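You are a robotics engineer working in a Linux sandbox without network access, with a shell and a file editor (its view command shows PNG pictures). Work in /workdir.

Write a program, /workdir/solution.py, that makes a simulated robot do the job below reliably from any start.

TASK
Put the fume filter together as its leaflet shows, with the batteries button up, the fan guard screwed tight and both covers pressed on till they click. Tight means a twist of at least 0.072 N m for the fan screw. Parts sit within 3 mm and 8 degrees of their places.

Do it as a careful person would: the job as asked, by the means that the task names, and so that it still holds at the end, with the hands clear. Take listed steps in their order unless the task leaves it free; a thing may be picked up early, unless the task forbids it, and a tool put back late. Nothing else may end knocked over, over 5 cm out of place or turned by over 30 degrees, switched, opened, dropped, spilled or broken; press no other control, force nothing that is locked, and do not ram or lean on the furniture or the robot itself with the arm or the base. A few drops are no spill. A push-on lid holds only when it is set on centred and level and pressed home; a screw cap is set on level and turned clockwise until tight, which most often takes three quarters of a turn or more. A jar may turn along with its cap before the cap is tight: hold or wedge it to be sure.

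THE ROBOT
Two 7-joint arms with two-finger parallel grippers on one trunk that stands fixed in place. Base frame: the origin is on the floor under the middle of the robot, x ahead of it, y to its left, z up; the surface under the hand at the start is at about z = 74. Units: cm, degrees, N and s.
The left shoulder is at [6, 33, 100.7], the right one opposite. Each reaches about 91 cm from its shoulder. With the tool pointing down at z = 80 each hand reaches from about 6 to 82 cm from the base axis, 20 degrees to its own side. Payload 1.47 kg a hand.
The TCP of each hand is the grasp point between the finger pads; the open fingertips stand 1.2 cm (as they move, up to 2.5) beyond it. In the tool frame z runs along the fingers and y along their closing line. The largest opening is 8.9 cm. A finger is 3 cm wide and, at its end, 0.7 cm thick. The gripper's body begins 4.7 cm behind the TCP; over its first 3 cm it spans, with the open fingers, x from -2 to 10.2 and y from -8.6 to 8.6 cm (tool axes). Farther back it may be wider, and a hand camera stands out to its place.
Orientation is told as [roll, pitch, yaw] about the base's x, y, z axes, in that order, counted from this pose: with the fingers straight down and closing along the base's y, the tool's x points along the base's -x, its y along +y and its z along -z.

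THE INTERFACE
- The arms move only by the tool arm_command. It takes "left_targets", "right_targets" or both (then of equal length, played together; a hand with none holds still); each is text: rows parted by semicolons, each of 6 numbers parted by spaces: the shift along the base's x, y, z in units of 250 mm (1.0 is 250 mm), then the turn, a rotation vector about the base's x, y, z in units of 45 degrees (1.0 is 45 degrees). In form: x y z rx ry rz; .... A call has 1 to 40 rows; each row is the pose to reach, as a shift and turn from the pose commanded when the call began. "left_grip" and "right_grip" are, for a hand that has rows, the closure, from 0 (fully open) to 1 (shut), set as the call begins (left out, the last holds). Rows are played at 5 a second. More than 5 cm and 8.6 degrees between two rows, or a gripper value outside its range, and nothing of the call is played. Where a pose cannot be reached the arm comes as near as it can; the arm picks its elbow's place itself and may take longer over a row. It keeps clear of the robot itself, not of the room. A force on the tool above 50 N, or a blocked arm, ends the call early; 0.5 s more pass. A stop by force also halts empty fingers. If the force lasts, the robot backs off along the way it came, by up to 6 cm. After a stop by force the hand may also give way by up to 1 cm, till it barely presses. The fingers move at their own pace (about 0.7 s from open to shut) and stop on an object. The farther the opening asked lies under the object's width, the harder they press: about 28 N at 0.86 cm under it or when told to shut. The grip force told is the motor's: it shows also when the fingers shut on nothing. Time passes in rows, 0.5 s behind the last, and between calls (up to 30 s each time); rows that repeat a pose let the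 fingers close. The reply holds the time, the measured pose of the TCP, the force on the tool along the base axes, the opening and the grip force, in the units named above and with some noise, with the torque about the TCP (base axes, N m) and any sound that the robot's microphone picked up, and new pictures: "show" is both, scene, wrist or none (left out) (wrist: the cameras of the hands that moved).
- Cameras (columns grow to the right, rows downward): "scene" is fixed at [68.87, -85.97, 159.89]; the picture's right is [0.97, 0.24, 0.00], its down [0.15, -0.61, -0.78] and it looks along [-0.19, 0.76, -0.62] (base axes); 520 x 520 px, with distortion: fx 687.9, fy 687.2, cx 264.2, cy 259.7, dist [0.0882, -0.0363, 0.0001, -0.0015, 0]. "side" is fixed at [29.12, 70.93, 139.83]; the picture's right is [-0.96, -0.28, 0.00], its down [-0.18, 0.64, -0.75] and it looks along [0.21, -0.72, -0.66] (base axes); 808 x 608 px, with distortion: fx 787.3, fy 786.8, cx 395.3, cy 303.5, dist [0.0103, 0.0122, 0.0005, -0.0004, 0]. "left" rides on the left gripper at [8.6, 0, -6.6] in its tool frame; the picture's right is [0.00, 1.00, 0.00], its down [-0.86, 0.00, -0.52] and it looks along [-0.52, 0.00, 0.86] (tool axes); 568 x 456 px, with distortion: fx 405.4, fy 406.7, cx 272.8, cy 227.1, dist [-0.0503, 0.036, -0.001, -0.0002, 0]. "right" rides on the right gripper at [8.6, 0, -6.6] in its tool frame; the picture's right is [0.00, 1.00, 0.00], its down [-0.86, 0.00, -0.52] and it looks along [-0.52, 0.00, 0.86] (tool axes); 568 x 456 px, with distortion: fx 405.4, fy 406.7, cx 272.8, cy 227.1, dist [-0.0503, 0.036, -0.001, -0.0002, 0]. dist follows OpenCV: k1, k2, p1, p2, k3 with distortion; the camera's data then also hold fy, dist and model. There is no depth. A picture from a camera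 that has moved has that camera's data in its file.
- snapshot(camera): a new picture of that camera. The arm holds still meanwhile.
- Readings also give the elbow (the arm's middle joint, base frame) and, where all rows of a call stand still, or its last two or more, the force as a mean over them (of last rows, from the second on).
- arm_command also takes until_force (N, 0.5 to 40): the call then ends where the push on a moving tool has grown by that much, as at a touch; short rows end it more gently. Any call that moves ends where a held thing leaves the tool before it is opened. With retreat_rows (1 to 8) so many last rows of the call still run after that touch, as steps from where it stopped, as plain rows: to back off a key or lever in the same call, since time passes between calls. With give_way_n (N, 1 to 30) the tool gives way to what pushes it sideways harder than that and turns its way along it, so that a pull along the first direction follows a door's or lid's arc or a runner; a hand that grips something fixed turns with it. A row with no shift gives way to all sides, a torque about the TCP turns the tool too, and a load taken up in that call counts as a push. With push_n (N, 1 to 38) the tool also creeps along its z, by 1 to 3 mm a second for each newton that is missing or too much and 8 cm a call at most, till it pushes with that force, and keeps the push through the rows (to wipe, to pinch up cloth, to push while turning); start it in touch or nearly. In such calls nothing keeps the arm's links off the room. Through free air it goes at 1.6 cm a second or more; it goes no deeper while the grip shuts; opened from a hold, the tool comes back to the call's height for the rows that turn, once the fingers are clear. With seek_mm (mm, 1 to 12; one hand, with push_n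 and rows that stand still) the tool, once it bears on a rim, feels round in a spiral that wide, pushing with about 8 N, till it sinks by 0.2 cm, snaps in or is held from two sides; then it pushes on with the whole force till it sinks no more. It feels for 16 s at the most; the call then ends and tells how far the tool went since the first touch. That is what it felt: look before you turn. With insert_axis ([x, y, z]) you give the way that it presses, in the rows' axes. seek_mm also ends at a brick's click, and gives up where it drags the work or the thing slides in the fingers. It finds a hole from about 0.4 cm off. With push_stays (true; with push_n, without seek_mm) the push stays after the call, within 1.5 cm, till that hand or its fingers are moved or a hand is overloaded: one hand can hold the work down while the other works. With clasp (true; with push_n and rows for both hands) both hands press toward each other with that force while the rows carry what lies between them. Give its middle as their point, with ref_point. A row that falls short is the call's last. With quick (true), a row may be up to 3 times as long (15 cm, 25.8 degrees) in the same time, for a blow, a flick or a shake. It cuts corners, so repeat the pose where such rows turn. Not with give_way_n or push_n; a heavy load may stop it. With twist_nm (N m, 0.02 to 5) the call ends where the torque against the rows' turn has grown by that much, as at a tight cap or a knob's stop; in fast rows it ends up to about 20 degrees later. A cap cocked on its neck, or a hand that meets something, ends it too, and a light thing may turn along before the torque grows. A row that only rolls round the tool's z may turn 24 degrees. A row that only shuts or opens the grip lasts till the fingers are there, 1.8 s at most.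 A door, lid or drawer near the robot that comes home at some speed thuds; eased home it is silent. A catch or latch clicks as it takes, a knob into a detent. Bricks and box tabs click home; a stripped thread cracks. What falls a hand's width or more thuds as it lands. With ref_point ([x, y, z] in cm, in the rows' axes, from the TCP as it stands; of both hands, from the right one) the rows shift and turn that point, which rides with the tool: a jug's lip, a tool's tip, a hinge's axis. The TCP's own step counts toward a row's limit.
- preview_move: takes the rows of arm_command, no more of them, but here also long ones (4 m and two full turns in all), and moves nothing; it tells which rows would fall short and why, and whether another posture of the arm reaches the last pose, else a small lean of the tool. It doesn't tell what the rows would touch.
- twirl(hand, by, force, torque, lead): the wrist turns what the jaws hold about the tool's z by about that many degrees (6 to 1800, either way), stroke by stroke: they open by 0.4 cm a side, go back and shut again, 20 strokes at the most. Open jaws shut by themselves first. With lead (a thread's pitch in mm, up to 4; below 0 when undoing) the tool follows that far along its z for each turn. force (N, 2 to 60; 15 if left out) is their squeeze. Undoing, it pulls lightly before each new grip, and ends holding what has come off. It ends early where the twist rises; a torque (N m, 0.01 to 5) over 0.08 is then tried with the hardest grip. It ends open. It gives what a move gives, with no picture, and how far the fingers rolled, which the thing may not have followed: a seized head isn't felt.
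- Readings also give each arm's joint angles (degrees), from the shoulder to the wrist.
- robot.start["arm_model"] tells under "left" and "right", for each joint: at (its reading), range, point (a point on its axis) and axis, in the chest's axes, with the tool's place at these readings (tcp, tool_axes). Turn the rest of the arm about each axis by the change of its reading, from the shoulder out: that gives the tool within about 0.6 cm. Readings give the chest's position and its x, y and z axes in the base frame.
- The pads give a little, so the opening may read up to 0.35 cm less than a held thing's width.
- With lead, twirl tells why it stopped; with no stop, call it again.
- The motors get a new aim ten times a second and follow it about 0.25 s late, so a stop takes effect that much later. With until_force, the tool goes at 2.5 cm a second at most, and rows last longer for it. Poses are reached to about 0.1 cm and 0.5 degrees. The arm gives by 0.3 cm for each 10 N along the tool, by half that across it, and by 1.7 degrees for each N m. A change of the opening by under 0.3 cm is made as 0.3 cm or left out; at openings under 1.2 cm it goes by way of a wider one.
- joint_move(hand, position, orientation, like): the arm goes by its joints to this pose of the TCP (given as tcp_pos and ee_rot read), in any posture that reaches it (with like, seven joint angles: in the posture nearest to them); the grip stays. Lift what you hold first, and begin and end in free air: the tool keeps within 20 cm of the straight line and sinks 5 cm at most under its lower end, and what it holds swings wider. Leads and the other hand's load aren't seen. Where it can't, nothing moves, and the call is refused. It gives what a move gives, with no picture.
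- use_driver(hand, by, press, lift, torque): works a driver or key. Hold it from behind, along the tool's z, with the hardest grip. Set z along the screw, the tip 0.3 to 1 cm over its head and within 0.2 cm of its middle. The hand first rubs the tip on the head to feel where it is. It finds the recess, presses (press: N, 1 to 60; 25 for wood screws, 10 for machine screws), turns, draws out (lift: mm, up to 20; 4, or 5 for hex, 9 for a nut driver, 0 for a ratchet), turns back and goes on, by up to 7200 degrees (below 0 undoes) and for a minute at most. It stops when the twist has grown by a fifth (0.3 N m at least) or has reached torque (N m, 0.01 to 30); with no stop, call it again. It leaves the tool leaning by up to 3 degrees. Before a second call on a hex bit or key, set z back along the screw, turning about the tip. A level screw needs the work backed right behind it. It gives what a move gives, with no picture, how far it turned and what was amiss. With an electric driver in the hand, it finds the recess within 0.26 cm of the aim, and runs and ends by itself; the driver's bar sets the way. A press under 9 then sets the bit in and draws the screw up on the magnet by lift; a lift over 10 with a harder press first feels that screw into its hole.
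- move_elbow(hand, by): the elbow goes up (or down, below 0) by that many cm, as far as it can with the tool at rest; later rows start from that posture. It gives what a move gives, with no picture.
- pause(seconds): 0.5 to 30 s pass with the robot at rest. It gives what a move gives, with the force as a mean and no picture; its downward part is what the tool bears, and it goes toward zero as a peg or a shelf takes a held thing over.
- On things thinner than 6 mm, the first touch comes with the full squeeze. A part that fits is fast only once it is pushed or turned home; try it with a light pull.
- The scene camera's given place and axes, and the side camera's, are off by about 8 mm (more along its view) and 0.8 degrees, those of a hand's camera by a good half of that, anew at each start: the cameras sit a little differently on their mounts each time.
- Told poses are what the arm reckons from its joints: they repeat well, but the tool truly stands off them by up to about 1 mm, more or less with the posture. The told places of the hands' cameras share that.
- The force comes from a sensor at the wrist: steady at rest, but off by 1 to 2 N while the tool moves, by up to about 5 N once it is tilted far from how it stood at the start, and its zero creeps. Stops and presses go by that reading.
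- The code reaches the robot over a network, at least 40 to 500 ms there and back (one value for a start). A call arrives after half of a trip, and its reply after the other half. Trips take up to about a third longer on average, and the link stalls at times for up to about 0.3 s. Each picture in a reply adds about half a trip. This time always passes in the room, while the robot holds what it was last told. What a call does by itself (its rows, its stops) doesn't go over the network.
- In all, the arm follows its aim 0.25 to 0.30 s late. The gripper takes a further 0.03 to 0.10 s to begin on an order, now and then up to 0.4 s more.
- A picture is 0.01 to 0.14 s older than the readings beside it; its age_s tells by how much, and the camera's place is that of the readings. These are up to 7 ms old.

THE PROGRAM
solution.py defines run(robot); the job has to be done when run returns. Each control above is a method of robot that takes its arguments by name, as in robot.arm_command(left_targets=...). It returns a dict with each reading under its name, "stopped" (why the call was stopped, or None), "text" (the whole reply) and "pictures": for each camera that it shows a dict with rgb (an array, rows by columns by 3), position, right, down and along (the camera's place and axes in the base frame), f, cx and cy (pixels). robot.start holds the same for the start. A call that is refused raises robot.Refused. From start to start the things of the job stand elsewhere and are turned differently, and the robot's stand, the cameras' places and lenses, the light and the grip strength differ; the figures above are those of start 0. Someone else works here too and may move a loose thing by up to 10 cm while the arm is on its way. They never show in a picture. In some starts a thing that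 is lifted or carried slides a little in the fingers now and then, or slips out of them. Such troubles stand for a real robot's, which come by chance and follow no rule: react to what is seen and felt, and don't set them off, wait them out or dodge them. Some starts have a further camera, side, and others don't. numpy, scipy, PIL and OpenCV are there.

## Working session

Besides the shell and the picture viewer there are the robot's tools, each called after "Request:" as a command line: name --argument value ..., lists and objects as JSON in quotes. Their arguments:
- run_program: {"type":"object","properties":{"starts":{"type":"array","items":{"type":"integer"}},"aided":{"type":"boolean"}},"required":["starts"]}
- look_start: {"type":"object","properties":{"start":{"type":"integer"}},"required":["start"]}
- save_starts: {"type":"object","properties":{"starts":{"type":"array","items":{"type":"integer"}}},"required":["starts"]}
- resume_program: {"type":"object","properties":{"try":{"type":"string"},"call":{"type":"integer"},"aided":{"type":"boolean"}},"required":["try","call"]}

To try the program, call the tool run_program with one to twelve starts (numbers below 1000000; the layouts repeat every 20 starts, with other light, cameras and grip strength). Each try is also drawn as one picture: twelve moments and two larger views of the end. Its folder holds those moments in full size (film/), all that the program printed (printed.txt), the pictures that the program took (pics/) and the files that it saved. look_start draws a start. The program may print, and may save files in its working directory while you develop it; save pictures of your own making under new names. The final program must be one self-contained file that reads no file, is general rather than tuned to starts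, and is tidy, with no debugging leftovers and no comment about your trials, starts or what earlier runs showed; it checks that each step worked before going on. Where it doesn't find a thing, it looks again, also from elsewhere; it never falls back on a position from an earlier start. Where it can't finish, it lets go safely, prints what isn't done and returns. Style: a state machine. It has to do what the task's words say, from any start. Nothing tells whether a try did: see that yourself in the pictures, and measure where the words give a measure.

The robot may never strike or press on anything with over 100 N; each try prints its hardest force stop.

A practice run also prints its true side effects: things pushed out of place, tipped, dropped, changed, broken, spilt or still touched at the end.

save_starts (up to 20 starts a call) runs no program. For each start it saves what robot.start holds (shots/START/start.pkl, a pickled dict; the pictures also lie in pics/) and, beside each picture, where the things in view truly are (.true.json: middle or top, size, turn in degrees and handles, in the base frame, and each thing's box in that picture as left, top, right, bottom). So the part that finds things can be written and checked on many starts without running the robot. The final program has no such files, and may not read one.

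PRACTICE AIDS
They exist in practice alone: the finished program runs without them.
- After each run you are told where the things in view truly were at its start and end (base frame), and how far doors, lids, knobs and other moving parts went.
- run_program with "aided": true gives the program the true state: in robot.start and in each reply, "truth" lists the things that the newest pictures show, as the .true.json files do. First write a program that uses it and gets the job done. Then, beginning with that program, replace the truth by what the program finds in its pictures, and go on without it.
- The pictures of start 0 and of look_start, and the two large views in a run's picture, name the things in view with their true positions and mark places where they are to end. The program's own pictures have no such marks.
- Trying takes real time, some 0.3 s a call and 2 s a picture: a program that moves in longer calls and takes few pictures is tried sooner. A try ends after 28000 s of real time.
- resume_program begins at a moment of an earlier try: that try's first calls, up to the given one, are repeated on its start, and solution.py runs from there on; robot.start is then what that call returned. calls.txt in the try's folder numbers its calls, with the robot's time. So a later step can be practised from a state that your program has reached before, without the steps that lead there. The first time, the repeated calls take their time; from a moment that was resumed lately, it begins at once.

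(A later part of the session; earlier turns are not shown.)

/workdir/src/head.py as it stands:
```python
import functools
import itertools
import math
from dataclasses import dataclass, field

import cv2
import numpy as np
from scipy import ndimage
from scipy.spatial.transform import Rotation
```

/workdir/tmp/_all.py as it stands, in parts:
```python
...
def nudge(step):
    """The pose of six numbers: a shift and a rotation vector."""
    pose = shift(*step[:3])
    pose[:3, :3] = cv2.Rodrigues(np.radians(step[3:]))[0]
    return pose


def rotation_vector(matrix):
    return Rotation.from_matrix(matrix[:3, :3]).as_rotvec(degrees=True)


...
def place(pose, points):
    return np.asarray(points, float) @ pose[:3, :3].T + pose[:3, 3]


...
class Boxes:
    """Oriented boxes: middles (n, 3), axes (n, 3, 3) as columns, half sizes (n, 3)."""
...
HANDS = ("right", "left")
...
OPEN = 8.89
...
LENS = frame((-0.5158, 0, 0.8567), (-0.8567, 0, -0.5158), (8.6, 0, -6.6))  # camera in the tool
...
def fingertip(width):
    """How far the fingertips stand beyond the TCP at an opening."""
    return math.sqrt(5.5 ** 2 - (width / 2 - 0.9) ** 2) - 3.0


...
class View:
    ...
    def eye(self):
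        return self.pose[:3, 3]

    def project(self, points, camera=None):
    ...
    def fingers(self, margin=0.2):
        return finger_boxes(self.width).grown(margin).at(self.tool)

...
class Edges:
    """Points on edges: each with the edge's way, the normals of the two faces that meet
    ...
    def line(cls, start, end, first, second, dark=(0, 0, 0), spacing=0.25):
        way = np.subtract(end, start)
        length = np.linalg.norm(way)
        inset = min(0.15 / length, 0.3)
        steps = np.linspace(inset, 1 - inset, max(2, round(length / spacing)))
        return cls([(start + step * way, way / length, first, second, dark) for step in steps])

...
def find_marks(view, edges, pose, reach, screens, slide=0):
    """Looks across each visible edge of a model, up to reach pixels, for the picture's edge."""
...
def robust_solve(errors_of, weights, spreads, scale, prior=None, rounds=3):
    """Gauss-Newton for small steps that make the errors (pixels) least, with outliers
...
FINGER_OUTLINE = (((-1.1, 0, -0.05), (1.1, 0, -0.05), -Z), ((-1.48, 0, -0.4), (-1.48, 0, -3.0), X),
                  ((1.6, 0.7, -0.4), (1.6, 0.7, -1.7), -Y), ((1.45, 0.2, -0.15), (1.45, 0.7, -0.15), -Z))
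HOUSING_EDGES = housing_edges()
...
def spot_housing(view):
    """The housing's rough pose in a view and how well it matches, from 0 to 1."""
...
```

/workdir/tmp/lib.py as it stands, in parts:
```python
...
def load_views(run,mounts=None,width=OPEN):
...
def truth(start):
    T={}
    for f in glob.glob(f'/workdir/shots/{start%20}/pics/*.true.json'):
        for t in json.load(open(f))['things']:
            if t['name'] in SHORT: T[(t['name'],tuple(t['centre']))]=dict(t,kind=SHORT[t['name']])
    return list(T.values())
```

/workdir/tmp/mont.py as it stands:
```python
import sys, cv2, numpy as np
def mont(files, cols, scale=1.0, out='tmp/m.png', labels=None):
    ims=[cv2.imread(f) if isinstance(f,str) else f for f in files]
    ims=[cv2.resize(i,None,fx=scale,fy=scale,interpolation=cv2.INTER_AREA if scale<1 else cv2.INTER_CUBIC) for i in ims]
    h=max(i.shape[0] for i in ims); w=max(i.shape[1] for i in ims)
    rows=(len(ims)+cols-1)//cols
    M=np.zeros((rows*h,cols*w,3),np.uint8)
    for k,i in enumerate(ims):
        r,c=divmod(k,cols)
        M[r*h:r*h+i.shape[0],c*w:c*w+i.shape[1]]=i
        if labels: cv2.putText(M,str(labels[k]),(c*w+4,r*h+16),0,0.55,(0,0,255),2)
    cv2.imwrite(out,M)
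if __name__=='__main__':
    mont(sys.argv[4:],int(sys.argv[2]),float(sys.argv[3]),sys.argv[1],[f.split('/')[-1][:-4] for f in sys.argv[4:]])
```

View /workdir/tmp/m.png

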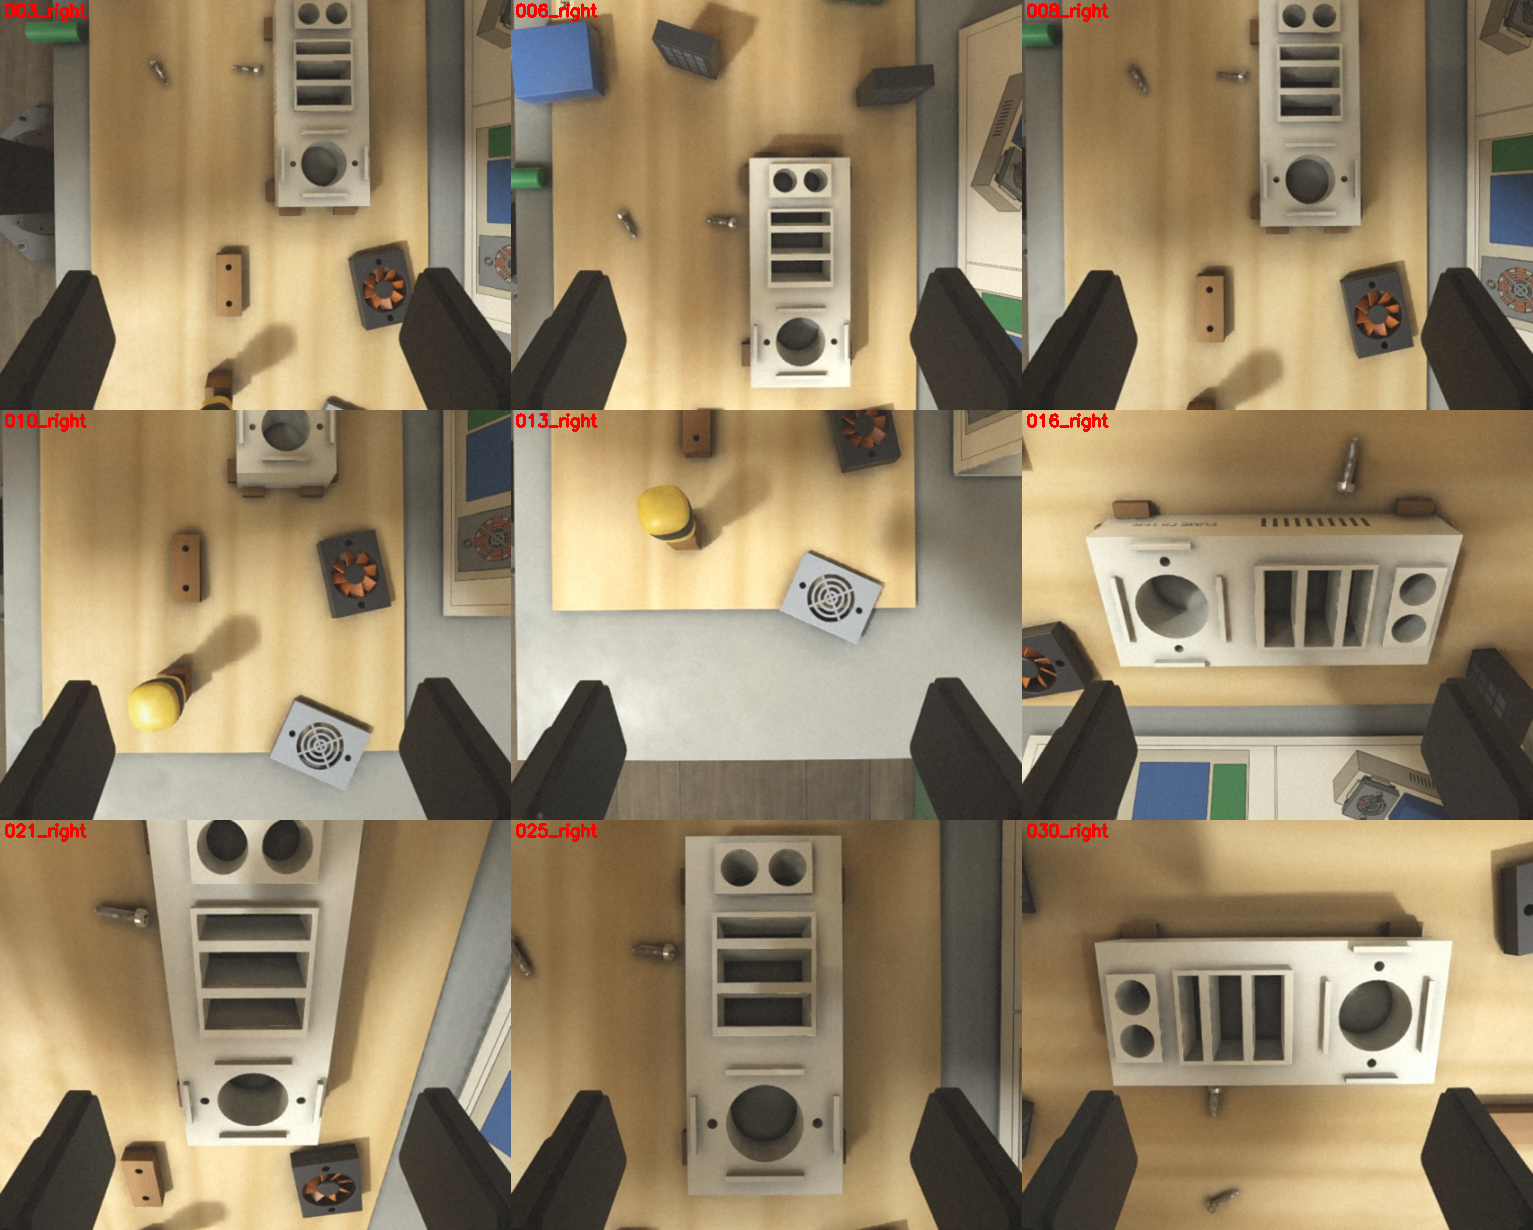

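View /workdir/start0/pics/000_scene.png

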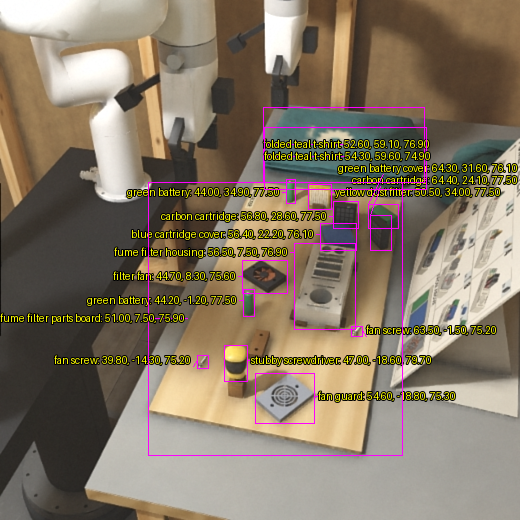

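```bash
cd /workdir; python3 tmp/mont.py tmp/m.png 4 0.7 $(ls runs/008_start5/pics/*_right.png | tail -4) $(ls runs/008_start5/pics/*_left.png | tail -16); cd tmp; python3 -c "
from lib import *
for t in truth(5): print({k:v for k,v in t.items() if k not in ('box','kind')})
"
```

```text
{'name': 'green battery', 'centre': [36.1, 10.5, 74.9], 'size': [1.8, 1.8, 5.2], 'yaw': -90.0, 'tilt': 90, 'foot_top_z': [73.6, 76.1]}
{'name': 'green battery', 'centre': [42.7, 28.6, 77.5], 'size': [1.8, 1.8, 5.2], 'yaw': 99.0, 'tilt': 0, 'foot_top_z': [74.9, 80.1]}
{'name': 'yellow dust filter', 'centre': [55.5, 29.0, 77.5], 'size': [1.0, 4.6, 5.2], 'yaw': -90.0, 'tilt': 0, 'foot_top_z': [74.9, 80.1]}
{'name': 'carbon cartridge', 'centre': [52.6, 20.6, 77.5], 'size': [1.6, 4.6, 5.2], 'yaw': 71.0, 'tilt': 0, 'foot_top_z': [74.9, 80.1]}
{'name': 'carbon cartridge', 'centre': [69.3, 17.6, 77.5], 'size': [1.6, 4.6, 5.2], 'yaw': 94.0, 'tilt': 0, 'foot_top_z': [74.9, 80.1]}
{'name': 'filter fan', 'centre': [67.6, -14.6, 75.6], 'size': [5.0, 6.8, 1.4], 'yaw': -168.0, 'tilt': 0, 'foot_top_z': [74.9, 76.3]}
{'name': 'fan guard', 'centre': [64.6, -29.6, 75.3], 'size': [5.6, 7.4, 0.9], 'yaw': -114.0, 'tilt': 0, 'foot_top_z': [74.9, 75.8]}
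{'name': 'fan screw', 'centre': [54.8, 6.5, 75.2], 'size': [0.9, 0.9, 2.6], 'yaw': -121.0, 'tilt': 83, 'foot_top_z': [74.5, 75.9]}
{'name': 'fan screw', 'centre': [46.6, 6.3, 75.2], 'size': [0.9, 0.9, 2.6], 'yaw': -126.0, 'tilt': 83, 'foot_top_z': [74.5, 75.9]}
{'name': 'green battery cover', 'centre': [66.9, 27.7, 76.1], 'size': [3.1, 5.4, 2.4], 'yaw': -94.0, 'tilt': 0, 'foot_top_z': [74.9, 77.3]}
{'name': 'blue cartridge cover', 'centre': [40.8, 20.3, 76.1], 'size': [6.7, 5.7, 2.4], 'yaw': -174.0, 'tilt': 0, 'foot_top_z': [74.9, 77.3]}
{'name': 'stubby screwdriver', 'centre': [52.0, -23.6, 79.7], 'size': [9.5, 3.6, 3.3], 'yaw': 95.0, 'tilt': 83, 'foot_top_z': [74.8, 84.6], 'handles': [[52.0, -24.0, 82.3]]}
{'name': 'fume filter parts board', 'centre': [56.0, 2.5, 75.9], 'size': [66.0, 33.0, 3.9], 'yaw': -90.0, 'tilt': 0, 'foot_top_z': [74.0, 77.9]}
{'name': 'fume filter housing', 'centre': [61.5, 2.5, 76.9], 'size': [18.4, 8.0, 4.0], 'yaw': -90.0, 'tilt': 0, 'foot_top_z': [74.9, 78.9]}
```

View /workdir/tmp/m.png

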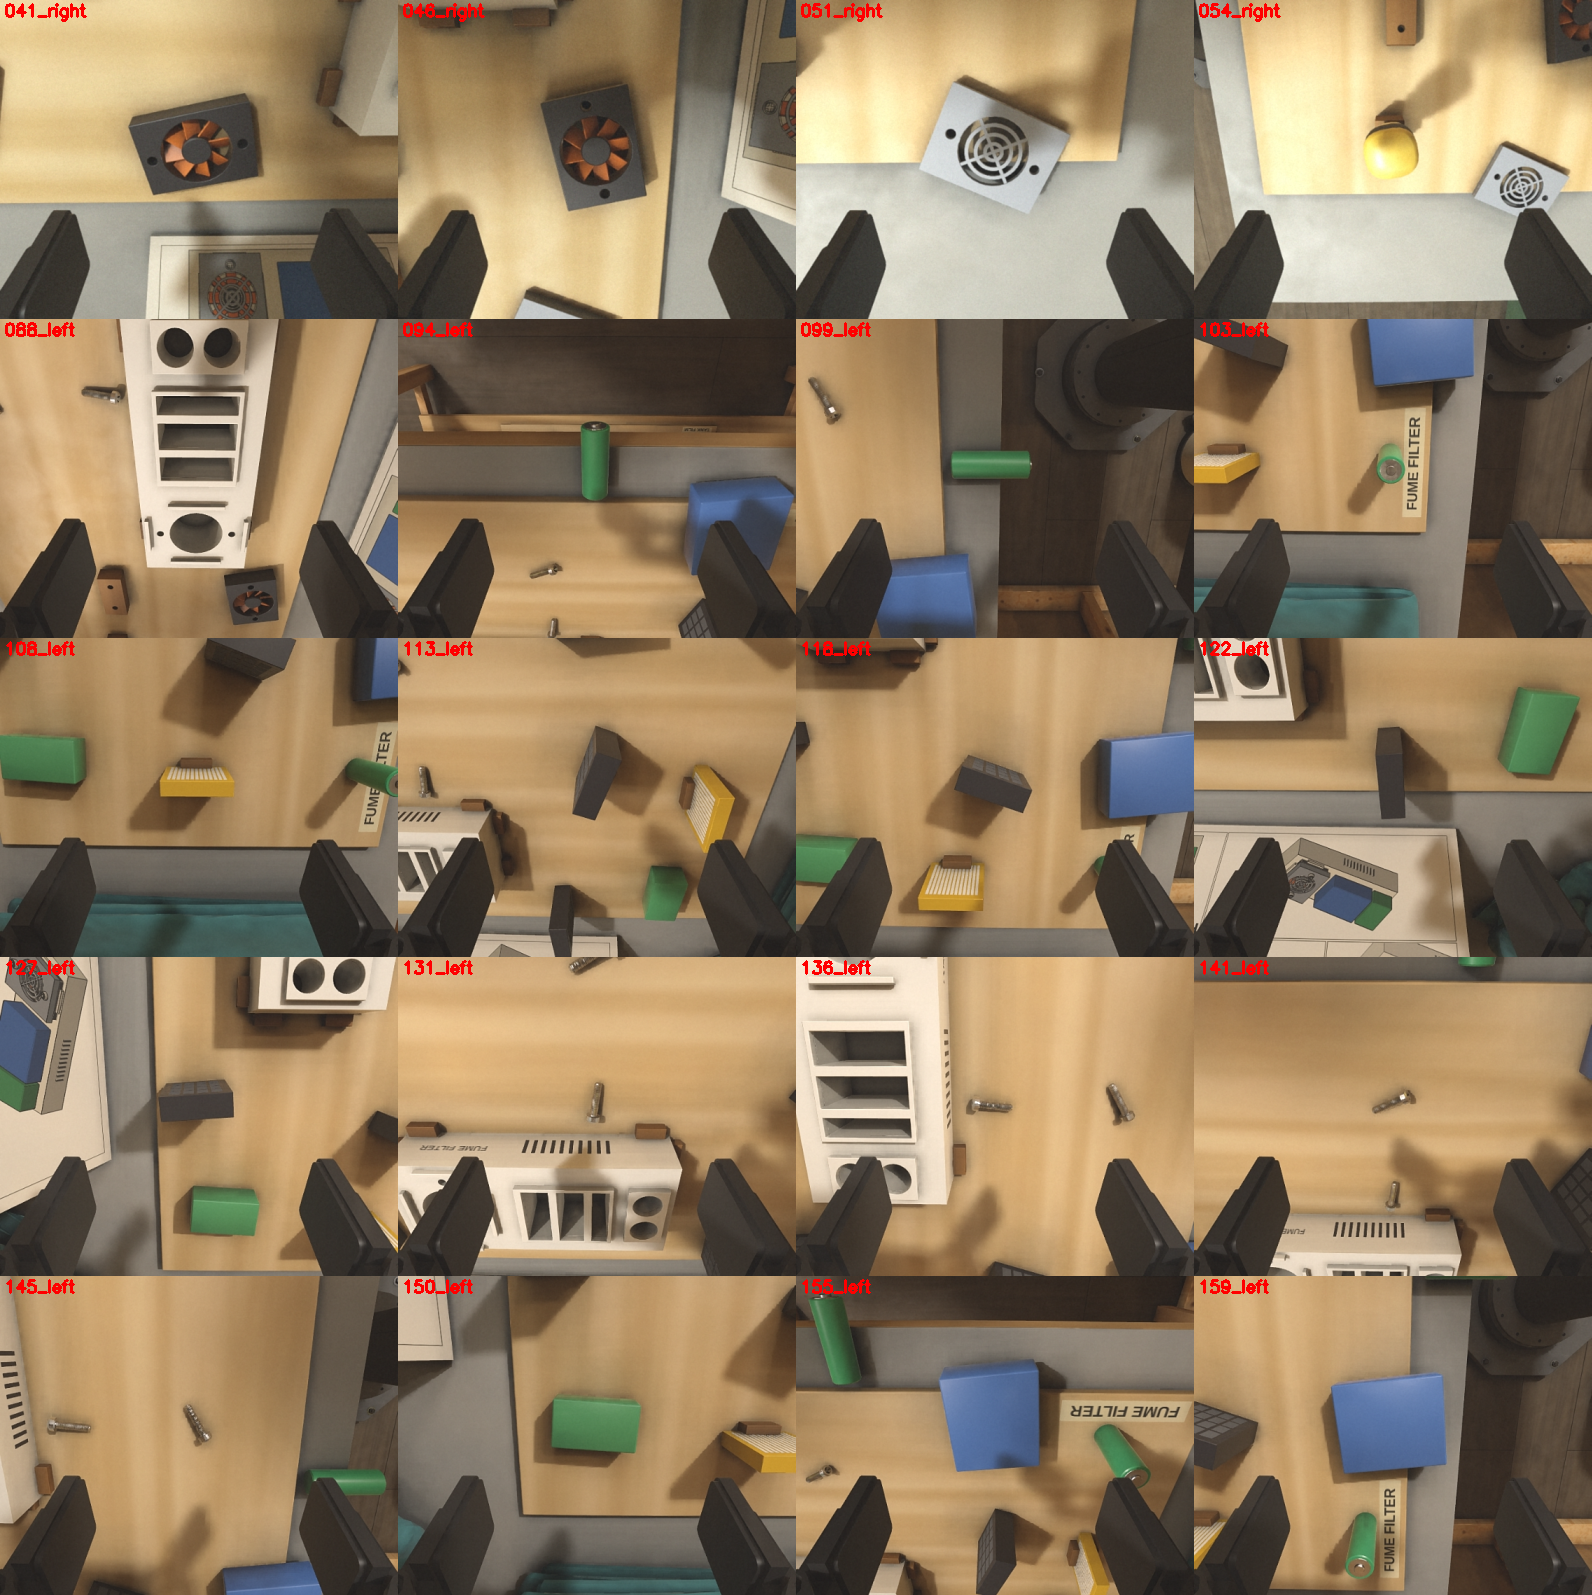

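```bash
cd /workdir/tmp; cat > t_spot.py <<'EOF'
from lib import *
import time
for run,st in (('008_start5',5),('008_start14',14),('008_start18',18)):
    V=load_views(run)
    H=[t for t in truth(st) if t['kind']=='H'][0]['centre']
    for v in [v for v in V if v.hand=='right'][:4]+[v for v in V if v.hand=='left'][:3]:
        t=time.time(); P,m=spot_housing(v)
        print(run,v.name,round(m,2),P[:2,3]-H[:2],round(math.degrees(math.atan2(P[1,0],P[0,0]))),round(time.time()-t,2))
EOF
python3 t_spot.py
```

```text
008_start5 003r 0.78 [0.338 0.598] -90 0.15
008_start5 006r 0.82 [0.484 0.343] -90 0.14
008_start5 008r 0.77 [0.424 0.512] -90 0.13
008_start5 010r 0.4 [ 5.339 -5.805] 175 0.13
008_start5 058l 0.82 [-0.345 -0.674] -90 0.13
008_start5 061l 0.82 [-0.564 -0.374] -90 0.13
008_start5 063l 0.39 [-0.575 -0.309] -90 0.13
008_start14 003r 0.67 [0.372 0.408] -90 0.13
008_start14 006r 0.84 [0.327 0.178] -90 0.13
008_start14 008r 0.8 [0.391 0.351] -90 0.13
008_start14 011r 0.46 [-4.646 -6.028] 5 0.13
008_start14 101l 0.78 [0.193 1.156] -90 0.14
008_start14 104l 0.83 [0.113 0.805] -90 0.13
008_start14 106l 0.4 [0.189 0.405] -90 0.14
008_start18 004r 0.73 [0.538 0.558] -90 0.14
008_start18 006r 0.79 [0.401 0.109] -90 0.14
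008_start18 009r 0.75 [0.424 0.439] -90 0.14
008_start18 011r 0.39 [ -7.589 -25.291] 40 0.14
008_start18 079l 0.81 [-0.01  -1.013] -90 0.13
008_start18 081l 0.82 [-0.099 -0.577] -90 0.13
008_start18 084l 0.39 [-0.071 -0.571] -90 0.13
```

```bash
cd /workdir/tmp; cat > t_cal.py <<'EOF'
from lib import *
import time
def fit_camera(view, edges, pose, mount, schedule, screens, spreads=(3,)*6):
    for reach, slide in schedule:
        view.mounts[view.hand]=mount
        m=find_marks(view,edges,pose,reach,screens,slide)
        mount=mount@nudge(robust_solve(lambda s:m.errors(pose,view.told@mount@nudge(s)),m.weights,spreads,30 if slide else reach/2.5))
    e=m.errors(pose,view.told@mount)
    return (m.weights*(np.abs(e)<.7)).sum()/max(len(e),1), mount, m
def calibrate(views,H):
    marks=[];own=[]
    for v in views:
        best=max((fit_camera(v,HOUSING_EDGES,H,nudge([0,0,z,0,0,r]),((5,25),(4,8),(3,0),(3,0),(2,0),(2,0)),v.fingers(.5)) for z in (-.7,0,.7) for r in (-1,0,1)),key=lambda b:b[0])
        print(' ',v.name,round(best[0],2),len(best[2].weights),best[1][:3,3],rotation_vector(best[1]))
        marks.append(best[2])
    n=len(views); total=np.zeros(12+6*n)
    spreads=np.r_[.5,.5,.6,.6,.6,.6, 2,2,1,.15,.15,3, np.tile([.04]*3+[.08]*3,n)]
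    def errors(p):
        return np.concatenate([m.errors(H@nudge(p[6:12]),m.view.told@nudge(p[:6])@nudge(p[12+6*k:18+6*k])) for k,m in enumerate(marks)])
    w=np.concatenate([m.weights for m in marks])
    for scale in (100,20,3,1,.7):
        total=total+robust_solve(lambda s:errors(total+s),w,spreads,scale,total)
    e=errors(total)
    print('mount',total[:6],'H',(H@nudge(total[6:12]))[:3,3],total[9:12],'med',np.median(np.abs(e)))
    print(total[12:].reshape(-1,6))
    return nudge(total[:6]),H@nudge(total[6:12])
if __name__=='__main__':
  out={}
  for run,st in (('008_start5',5),('008_start14',14),('008_start18',18)):
    V=load_views(run)
    H=[t for t in truth(st) if t['kind']=='H'][0]['centre']
    print(run,H)
    for h in HANDS:
        vs=[v for v in V if v.hand==h]
        k=1 if h=='right' else 0
        vs[0].mounts[h]=np.eye(4)
        P,m=spot_housing(vs[k+1])
        use=[v for v in vs[:k+9] if np.linalg.norm(v.project(P[:3,3])-v.centre)<(25 if v.eye[2]<100 else 150)]
        t=time.time(); out[run,h]=calibrate(use,P); print(time.time()-t)
  pickle.dump(out,open('cal.pkl','wb'))
EOF
python3 t_cal.py
```

```text
008_start5 [61.5, 2.5, 76.9]
  003r 0.9 440 [ 0.209 -0.175  0.368] [-0.082 -0.246  0.544]
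  006r 0.99 486 [ 0.041 -0.322  0.54 ] [-0.476 -0.228  0.429]
  008r 0.99 449 [ 0.16  -0.056  0.448] [ 0.105 -0.296  0.429]
  016r 0.95 459 [0.238 0.704 0.613] [-0.004 -0.092  0.463]
  021r 0.99 438 [ 0.128 -0.13   0.167] [-0.226 -0.287  0.267]
  025r 0.97 486 [ 0.105 -0.18   0.445] [-0.176 -0.307  0.414]
  030r 0.98 472 [-0.888 -0.036  0.299] [-0.334  0.08   0.476]
  035r 1.0 447 [-0.697  0.78   0.663] [-0.205  0.146  0.511]
mount [-0.298  0.347  0.409 -0.158 -0.091  0.593] H [61.578  2.483 78.517] [ 0.163  0.03  -0.152] med 0.11267844639475894
[[ 0.024 -0.015 -0.023  0.066  0.063  0.069]
 [-0.029  0.001  0.049 -0.017 -0.075 -0.023]
 [-0.007 -0.002 -0.004  0.033 -0.016  0.01 ]
 [ 0.008  0.013  0.009 -0.015 -0.01   0.013]
 [ 0.014 -0.002  0.016 -0.018  0.001 -0.027]
 [-0.009  0.006  0.021 -0.001 -0.017 -0.021]
 [-0.011  0.01  -0.032 -0.014  0.027  0.014]
 [ 0.008 -0.007 -0.033 -0.038  0.026 -0.025]]
2.70621657371521
  058l 1.0 486 [ 0.259  0.18  -0.605] [ 0.205 -0.084 -0.389]
  061l 0.99 454 [ 0.218  0.252 -0.54 ] [ 0.315 -0.026 -0.406]
  069l 0.99 472 [-0.641  0.105 -0.862] [ 0.281 -0.393 -0.371]
  073l 1.0 450 [ 0.324  0.119 -0.811] [-0.054 -0.193 -0.287]
  078l 1.0 486 [ 0.238  0.127 -0.572] [ 0.164  0.007 -0.412]
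  083l 1.0 440 [ 0.177  1.067 -0.392] [-0.091 -0.314 -0.476]
  088l 1.0 450 [-0.738  0.93  -0.339] [ 0.125 -0.595 -0.522]
mount [-0.239  0.557 -0.588  0.094 -0.304 -0.526] H [61.532  2.563 78.522] [ 0.159 -0.019  0.126] med 0.10522898490578157
[[ 0.002  0.    -0.007  0.011  0.004  0.003]
 [ 0.011  0.011  0.     0.003  0.026 -0.015]
 [ 0.005  0.005  0.014  0.002 -0.013  0.031]
 [ 0.005 -0.018 -0.02  -0.05   0.001  0.02 ]
 [-0.01  -0.005 -0.006  0.04   0.    -0.009]
 [-0.02   0.007  0.01  -0.012 -0.009 -0.054]
 [ 0.006  0.002  0.006  0.008 -0.015  0.015]]
2.2884206771850586
008_start14 [61.5, 7.5, 76.9]
  006r 1.0 486 [ 0.036 -0.435  0.195] [-0.651 -0.066  0.287]
  008r 1.0 452 [ 0.076 -0.18   0.131] [-0.106 -0.213  0.215]
  017r 0.97 466 [0.021 0.331 0.267] [-0.295 -0.14   0.272]
  022r 0.99 450 [ 0.004 -0.28  -0.09 ] [-0.46   0.005  0.303]
  027r 0.99 486 [ 0.021 -0.318  0.095] [-0.424 -0.142  0.302]
  032r 0.97 471 [-0.733 -0.296  0.032] [-0.295  0.189  0.369]
  037r 1.0 450 [-0.721  0.32   0.251] [-0.265  0.068  0.326]
mount [-0.353  0.047  0.054 -0.331 -0.003  0.278] H [61.549  7.525 78.554] [0.034 0.104 0.02 ] med 0.10328554730057127
[[ 0.006 -0.     0.034 -0.014 -0.001 -0.022]
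 [-0.012 -0.004  0.001  0.031 -0.029 -0.031]
 [ 0.004  0.004 -0.008 -0.005 -0.011  0.024]
 [ 0.011  0.013 -0.02  -0.024  0.018  0.008]
 [-0.008 -0.004 -0.01   0.009 -0.02   0.005]
 [ 0.001 -0.005  0.018  0.016  0.035  0.031]
 [-0.004 -0.003 -0.015 -0.019  0.007 -0.009]]
2.2576189041137695
  101l 0.98 486 [-0.195 -0.059  0.618] [ 0.069  0.359 -0.088]
  104l 0.99 486 [-0.396  0.089  0.636] [ 0.348  0.655 -0.09 ]
  112l 0.97 478 [ 0.65  -0.577  0.642] [ 0.052  0.202 -0.135]
  116l 1.0 454 [-0.183 -0.132  0.925] [-0.001  0.384 -0.096]
  121l 1.0 486 [-0.2   -0.032  0.598] [ 0.167  0.343 -0.093]
  126l 1.0 476 [-0.804 -0.825  0.569] [ 0.084  0.5   -0.062]
  130l 1.0 454 [ 0.089 -1.329  0.254] [-0.136  0.269 -0.172]
mount [-0.084 -0.731  0.618  0.013  0.38  -0.201] H [61.483  7.641 78.475] [0.024 0.111 0.107] med 0.1061988270090089
[[-0.002 -0.014  0.015  0.026 -0.002  0.008]
 [-0.017 -0.     0.006  0.038 -0.019 -0.014]
 [ 0.009  0.013 -0.019 -0.01  -0.005  0.025]
 [ 0.019  0.001 -0.014 -0.071  0.028 -0.004]
 [-0.    -0.008  0.006  0.027 -0.007  0.   ]
 [-0.017  0.005  0.01   0.013  0.003  0.003]
 [ 0.007 -0.002 -0.002 -0.023  0.008 -0.021]]
2.239114284515381
008_start18 [61.5, 2.5, 76.9]
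  004r 0.93 441 [ 0.556 -0.117  0.591] [ 0.192 -0.964  0.238]
  006r 0.99 486 [ 0.529 -0.33   0.668] [-0.139 -0.863  0.243]
  009r 0.99 449 [ 0.464 -0.161  0.61 ] [ 0.185 -0.805  0.237]
  017r 0.94 466 [0.399 0.654 0.847] [ 0.197 -0.582  0.3  ]
  022r 1.0 439 [ 0.43  -0.194  0.366] [-0.031 -0.704  0.157]
  027r 0.98 486 [ 0.463 -0.209  0.625] [ 0.009 -0.813  0.234]
  032r 0.99 475 [-0.552 -0.267  0.483] [-0.105 -0.45   0.278]
  036r 1.0 448 [-0.57   0.593  0.837] [-0.019 -0.39   0.338]
mount [-0.081  0.239  0.552  0.023 -0.545  0.201] H [61.474  2.481 78.567] [0.154 0.01  0.059] med 0.10160246666477071
[[-0.016  0.01  -0.005  0.001 -0.041  0.013]
 [-0.001 -0.017  0.028  0.019 -0.017 -0.023]
 [-0.015 -0.005 -0.012  0.034 -0.03  -0.006]
 [ 0.006  0.007  0.007 -0.001  0.005  0.043]
 [ 0.009  0.002 -0.006 -0.026  0.014 -0.008]
 [ 0.008  0.011  0.008 -0.011 -0.001 -0.019]
 [ 0.006 -0.008 -0.006  0.014  0.044  0.012]
 [ 0.003  0.002 -0.01  -0.03   0.017 -0.009]]
2.3942134380340576
  079l 0.97 486 [-0.107  0.295 -0.836] [ 0.175  0.56  -0.145]
  081l 0.98 486 [ 0.028  0.217 -0.848] [ 0.088  0.226 -0.158]
  090l 0.98 460 [-0.735  0.68  -0.941] [ 0.121  0.135 -0.131]
  095l 1.0 450 [ 0.013  0.255 -1.174] [-0.118  0.327 -0.068]
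  099l 1.0 486 [-0.017  0.226 -0.833] [ 0.143  0.368 -0.138]
  104l 0.98 445 [ 0.4    0.892 -0.78 ] [-0.352  0.294 -0.156]
  109l 1.0 450 [-0.315  1.307 -0.482] [-0.079 -0.    -0.286]
mount [-0.174  0.791 -0.806 -0.022  0.233 -0.236] H [61.616  2.536 78.475] [0.136 0.044 0.091] med 0.12009492783440999
[[ 0.006  0.011  0.028  0.011  0.023 -0.004]
 [-0.    -0.006 -0.019  0.034 -0.01  -0.008]
 [ 0.013  0.007 -0.001 -0.007  0.007  0.038]
 [ 0.003 -0.01  -0.03  -0.059  0.004  0.004]
 [-0.006  0.004 -0.002  0.044 -0.007  0.005]
 [-0.013  0.002 -0.007 -0.023 -0.006 -0.019]
 [-0.003 -0.003  0.026 -0.001 -0.007 -0.019]]
2.095984697341919
```

```bash
cd /workdir/tmp; cat > t_fing.py <<'EOF'
from lib import *
cal=pickle.load(open('cal.pkl','rb'))
ims=[]
for (run,h),(M,H) in cal.items():
    vs=[v for v in load_views(run,{h:M}) if v.hand==h]; v=vs[0]
    im=np.percentile([u.rgb for u in vs],70,0)[...,::-1]
    im=(255*(im/255)**.55).astype(np.uint8); S=3
    im=cv2.resize(im,None,fx=S,fy=S,interpolation=cv2.INTER_CUBIC)
    cam=LENS@M; w=OPEN/2; t=fingertip(OPEN)
    for s in(-1,1):
        for pts,col in (([(1.5,w,t-3.8),(1.5,w,t),(-1.5,w,t),(-1.5,w,t-3.8)],(0,0,255)),([(1.6,w+.7,t-1.2),(1.6,w+.7,t),(1.6,w,t)],(0,255,0)),([(1.6,w+1.3,t-3.8),(1.6,w+1.3,t-1.2),(1.6,w+.7,t-1.2)],(255,0,0))):
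            q=(v.project(np.array(pts)*(1,s,1),cam)+.5)*S-.5
            cv2.polylines(im,[(q*16).astype(np.int32)],False,col,1,16,4)
    im=im[265*S:]
    if len(ims)<8: ims+= [im[:,:150*S],im[:,-160*S:-10*S]]
mont(ims,4,1,'m.png')
EOF
python3 t_fing.py
```

```text
(no output)
```

View /workdir/tmp/m.png

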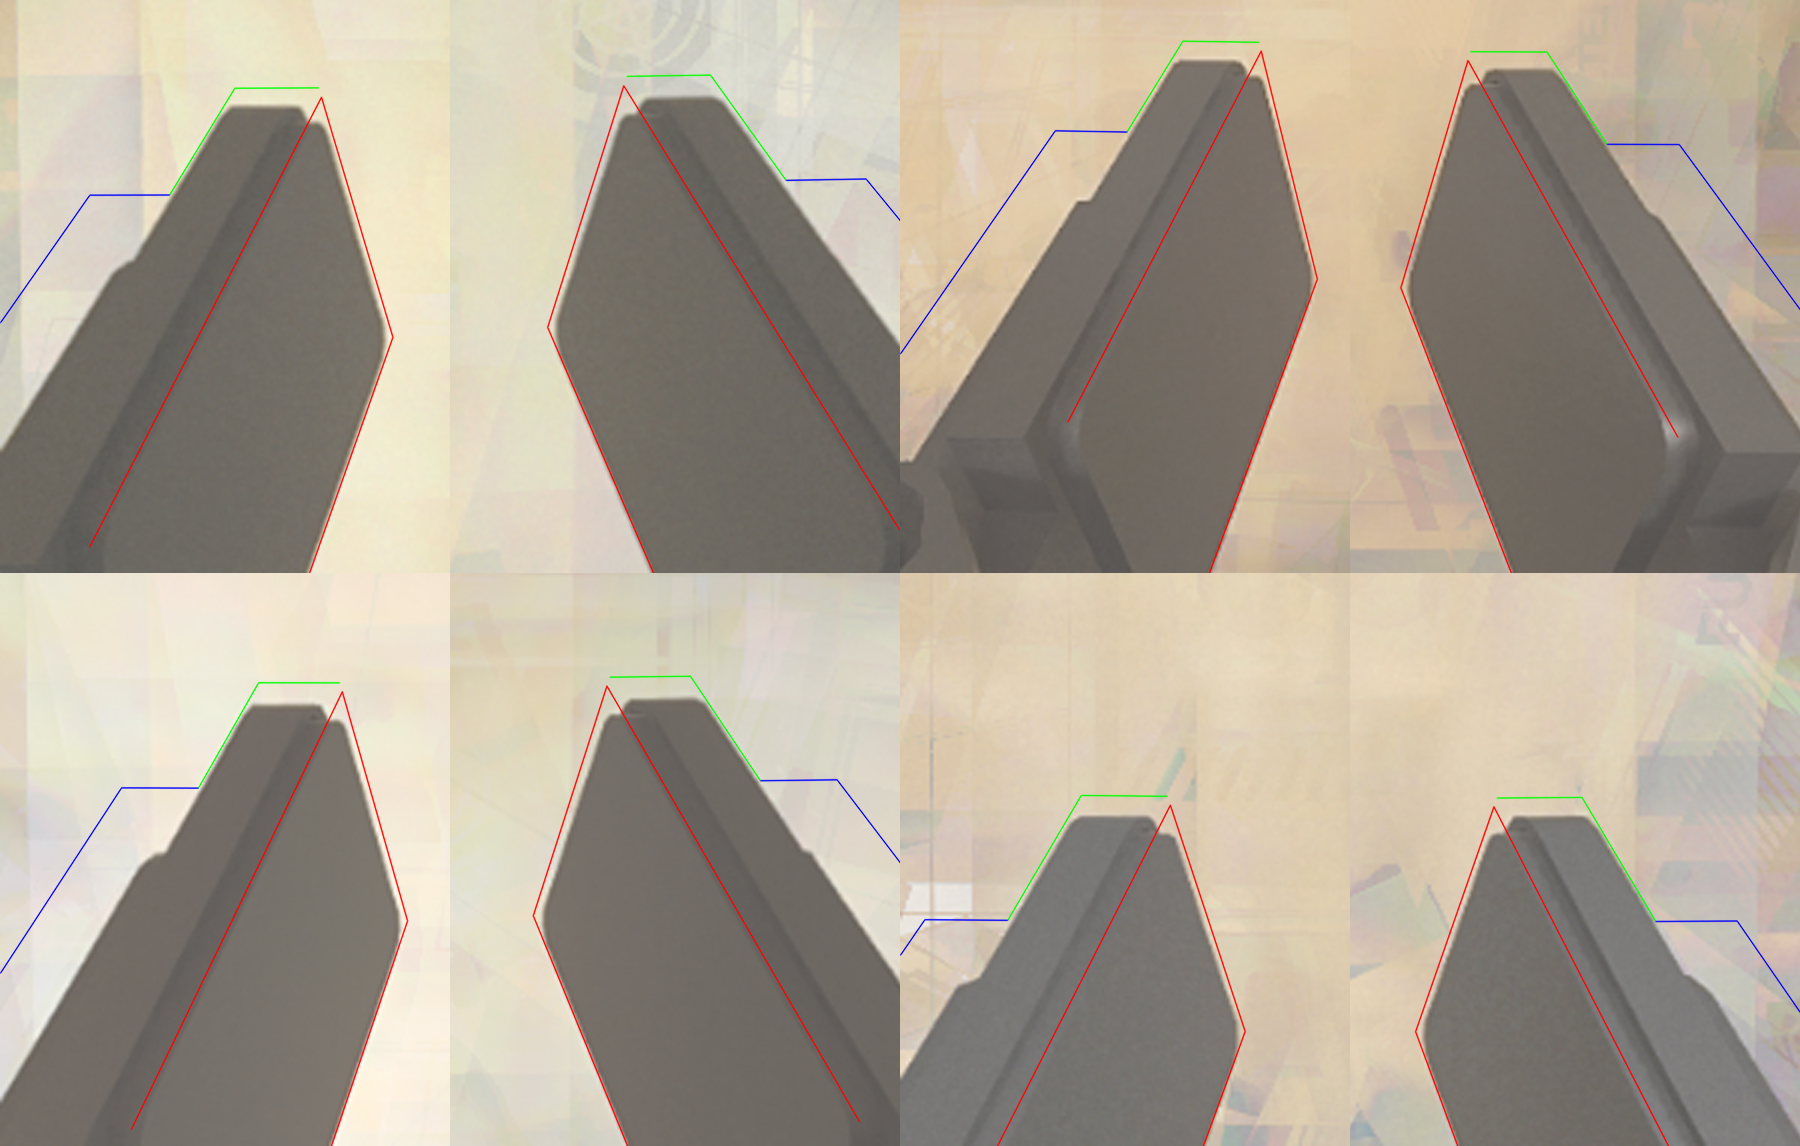

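```bash
cd /workdir/tmp; cat > t_fing2.py <<'EOF'
from lib import *
cal=pickle.load(open('cal.pkl','rb'))
for (run,h),(M,H) in cal.items():
    vs=[v for v in load_views(run,{h:M}) if v.hand==h][:9]
    row=[]
    for start,end,dark in FINGER_OUTLINE:
        for side in (-1,1):
            a,b=((np.add(p,(0,OPEN/2,fingertip(OPEN)))*(1,side,1)) for p in (start,end))
            E=Edges.line(a,b,X,-Z,np.multiply(dark,(1,side,1)),0.1)
            es=[]
            for v in vs:
                m=find_marks(v,E,v.tool,5,Boxes())
                if len(m.weights)==0: continue
                d=np.sign(((v.project(place(v.tool,m.points+0.01*np.multiply(dark,(1,side,1))))-v.project(place(v.tool,m.points)))*m.normals).sum(1))
                es+=list((m.errors(v.tool)*d)[m.weights>.9])
            row.append(np.median(es) if es else np.nan)
    print(run,h,np.array(row))
EOF
python3 t_fing2.py
```

```text
008_start5 right [-0.561 -0.901 -0.3    0.527 -0.869 -1.614  2.783  1.57 ]
008_start5 left [-0.564 -0.699  0.57  -0.103 -1.372 -0.596  1.56   2.161]
008_start14 right [-1.154 -1.586  0.063  0.009 -0.878 -0.927  1.247  1.04 ]
008_start14 left [-0.604 -0.584  0.452 -0.04  -1.497 -0.762  2.228  2.873]
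008_start18 right [-1.003 -1.638  0.256 -0.402 -0.86  -0.398  1.914  2.121]
008_start18 left [-1.951 -3.281  3.831  2.129  1.396 -4.926 -0.751 -2.663]
```

```bash
cd /workdir/tmp; sed -i 's/if len(ims)<8: ims+=/if run=="008_start18": ims+=/; s/im=im\[265\*S:\]/im=im[235*S:]/; s/im\[:,:150\*S\],im\[:,-160\*S:-10\*S\]/im[:,:170*S],im[:,-180*S:-10*S]/; s/mont(ims,4,1/mont(ims,4,.8/' t_fing.py; python3 t_fing.py
```

```text
(no output)
```

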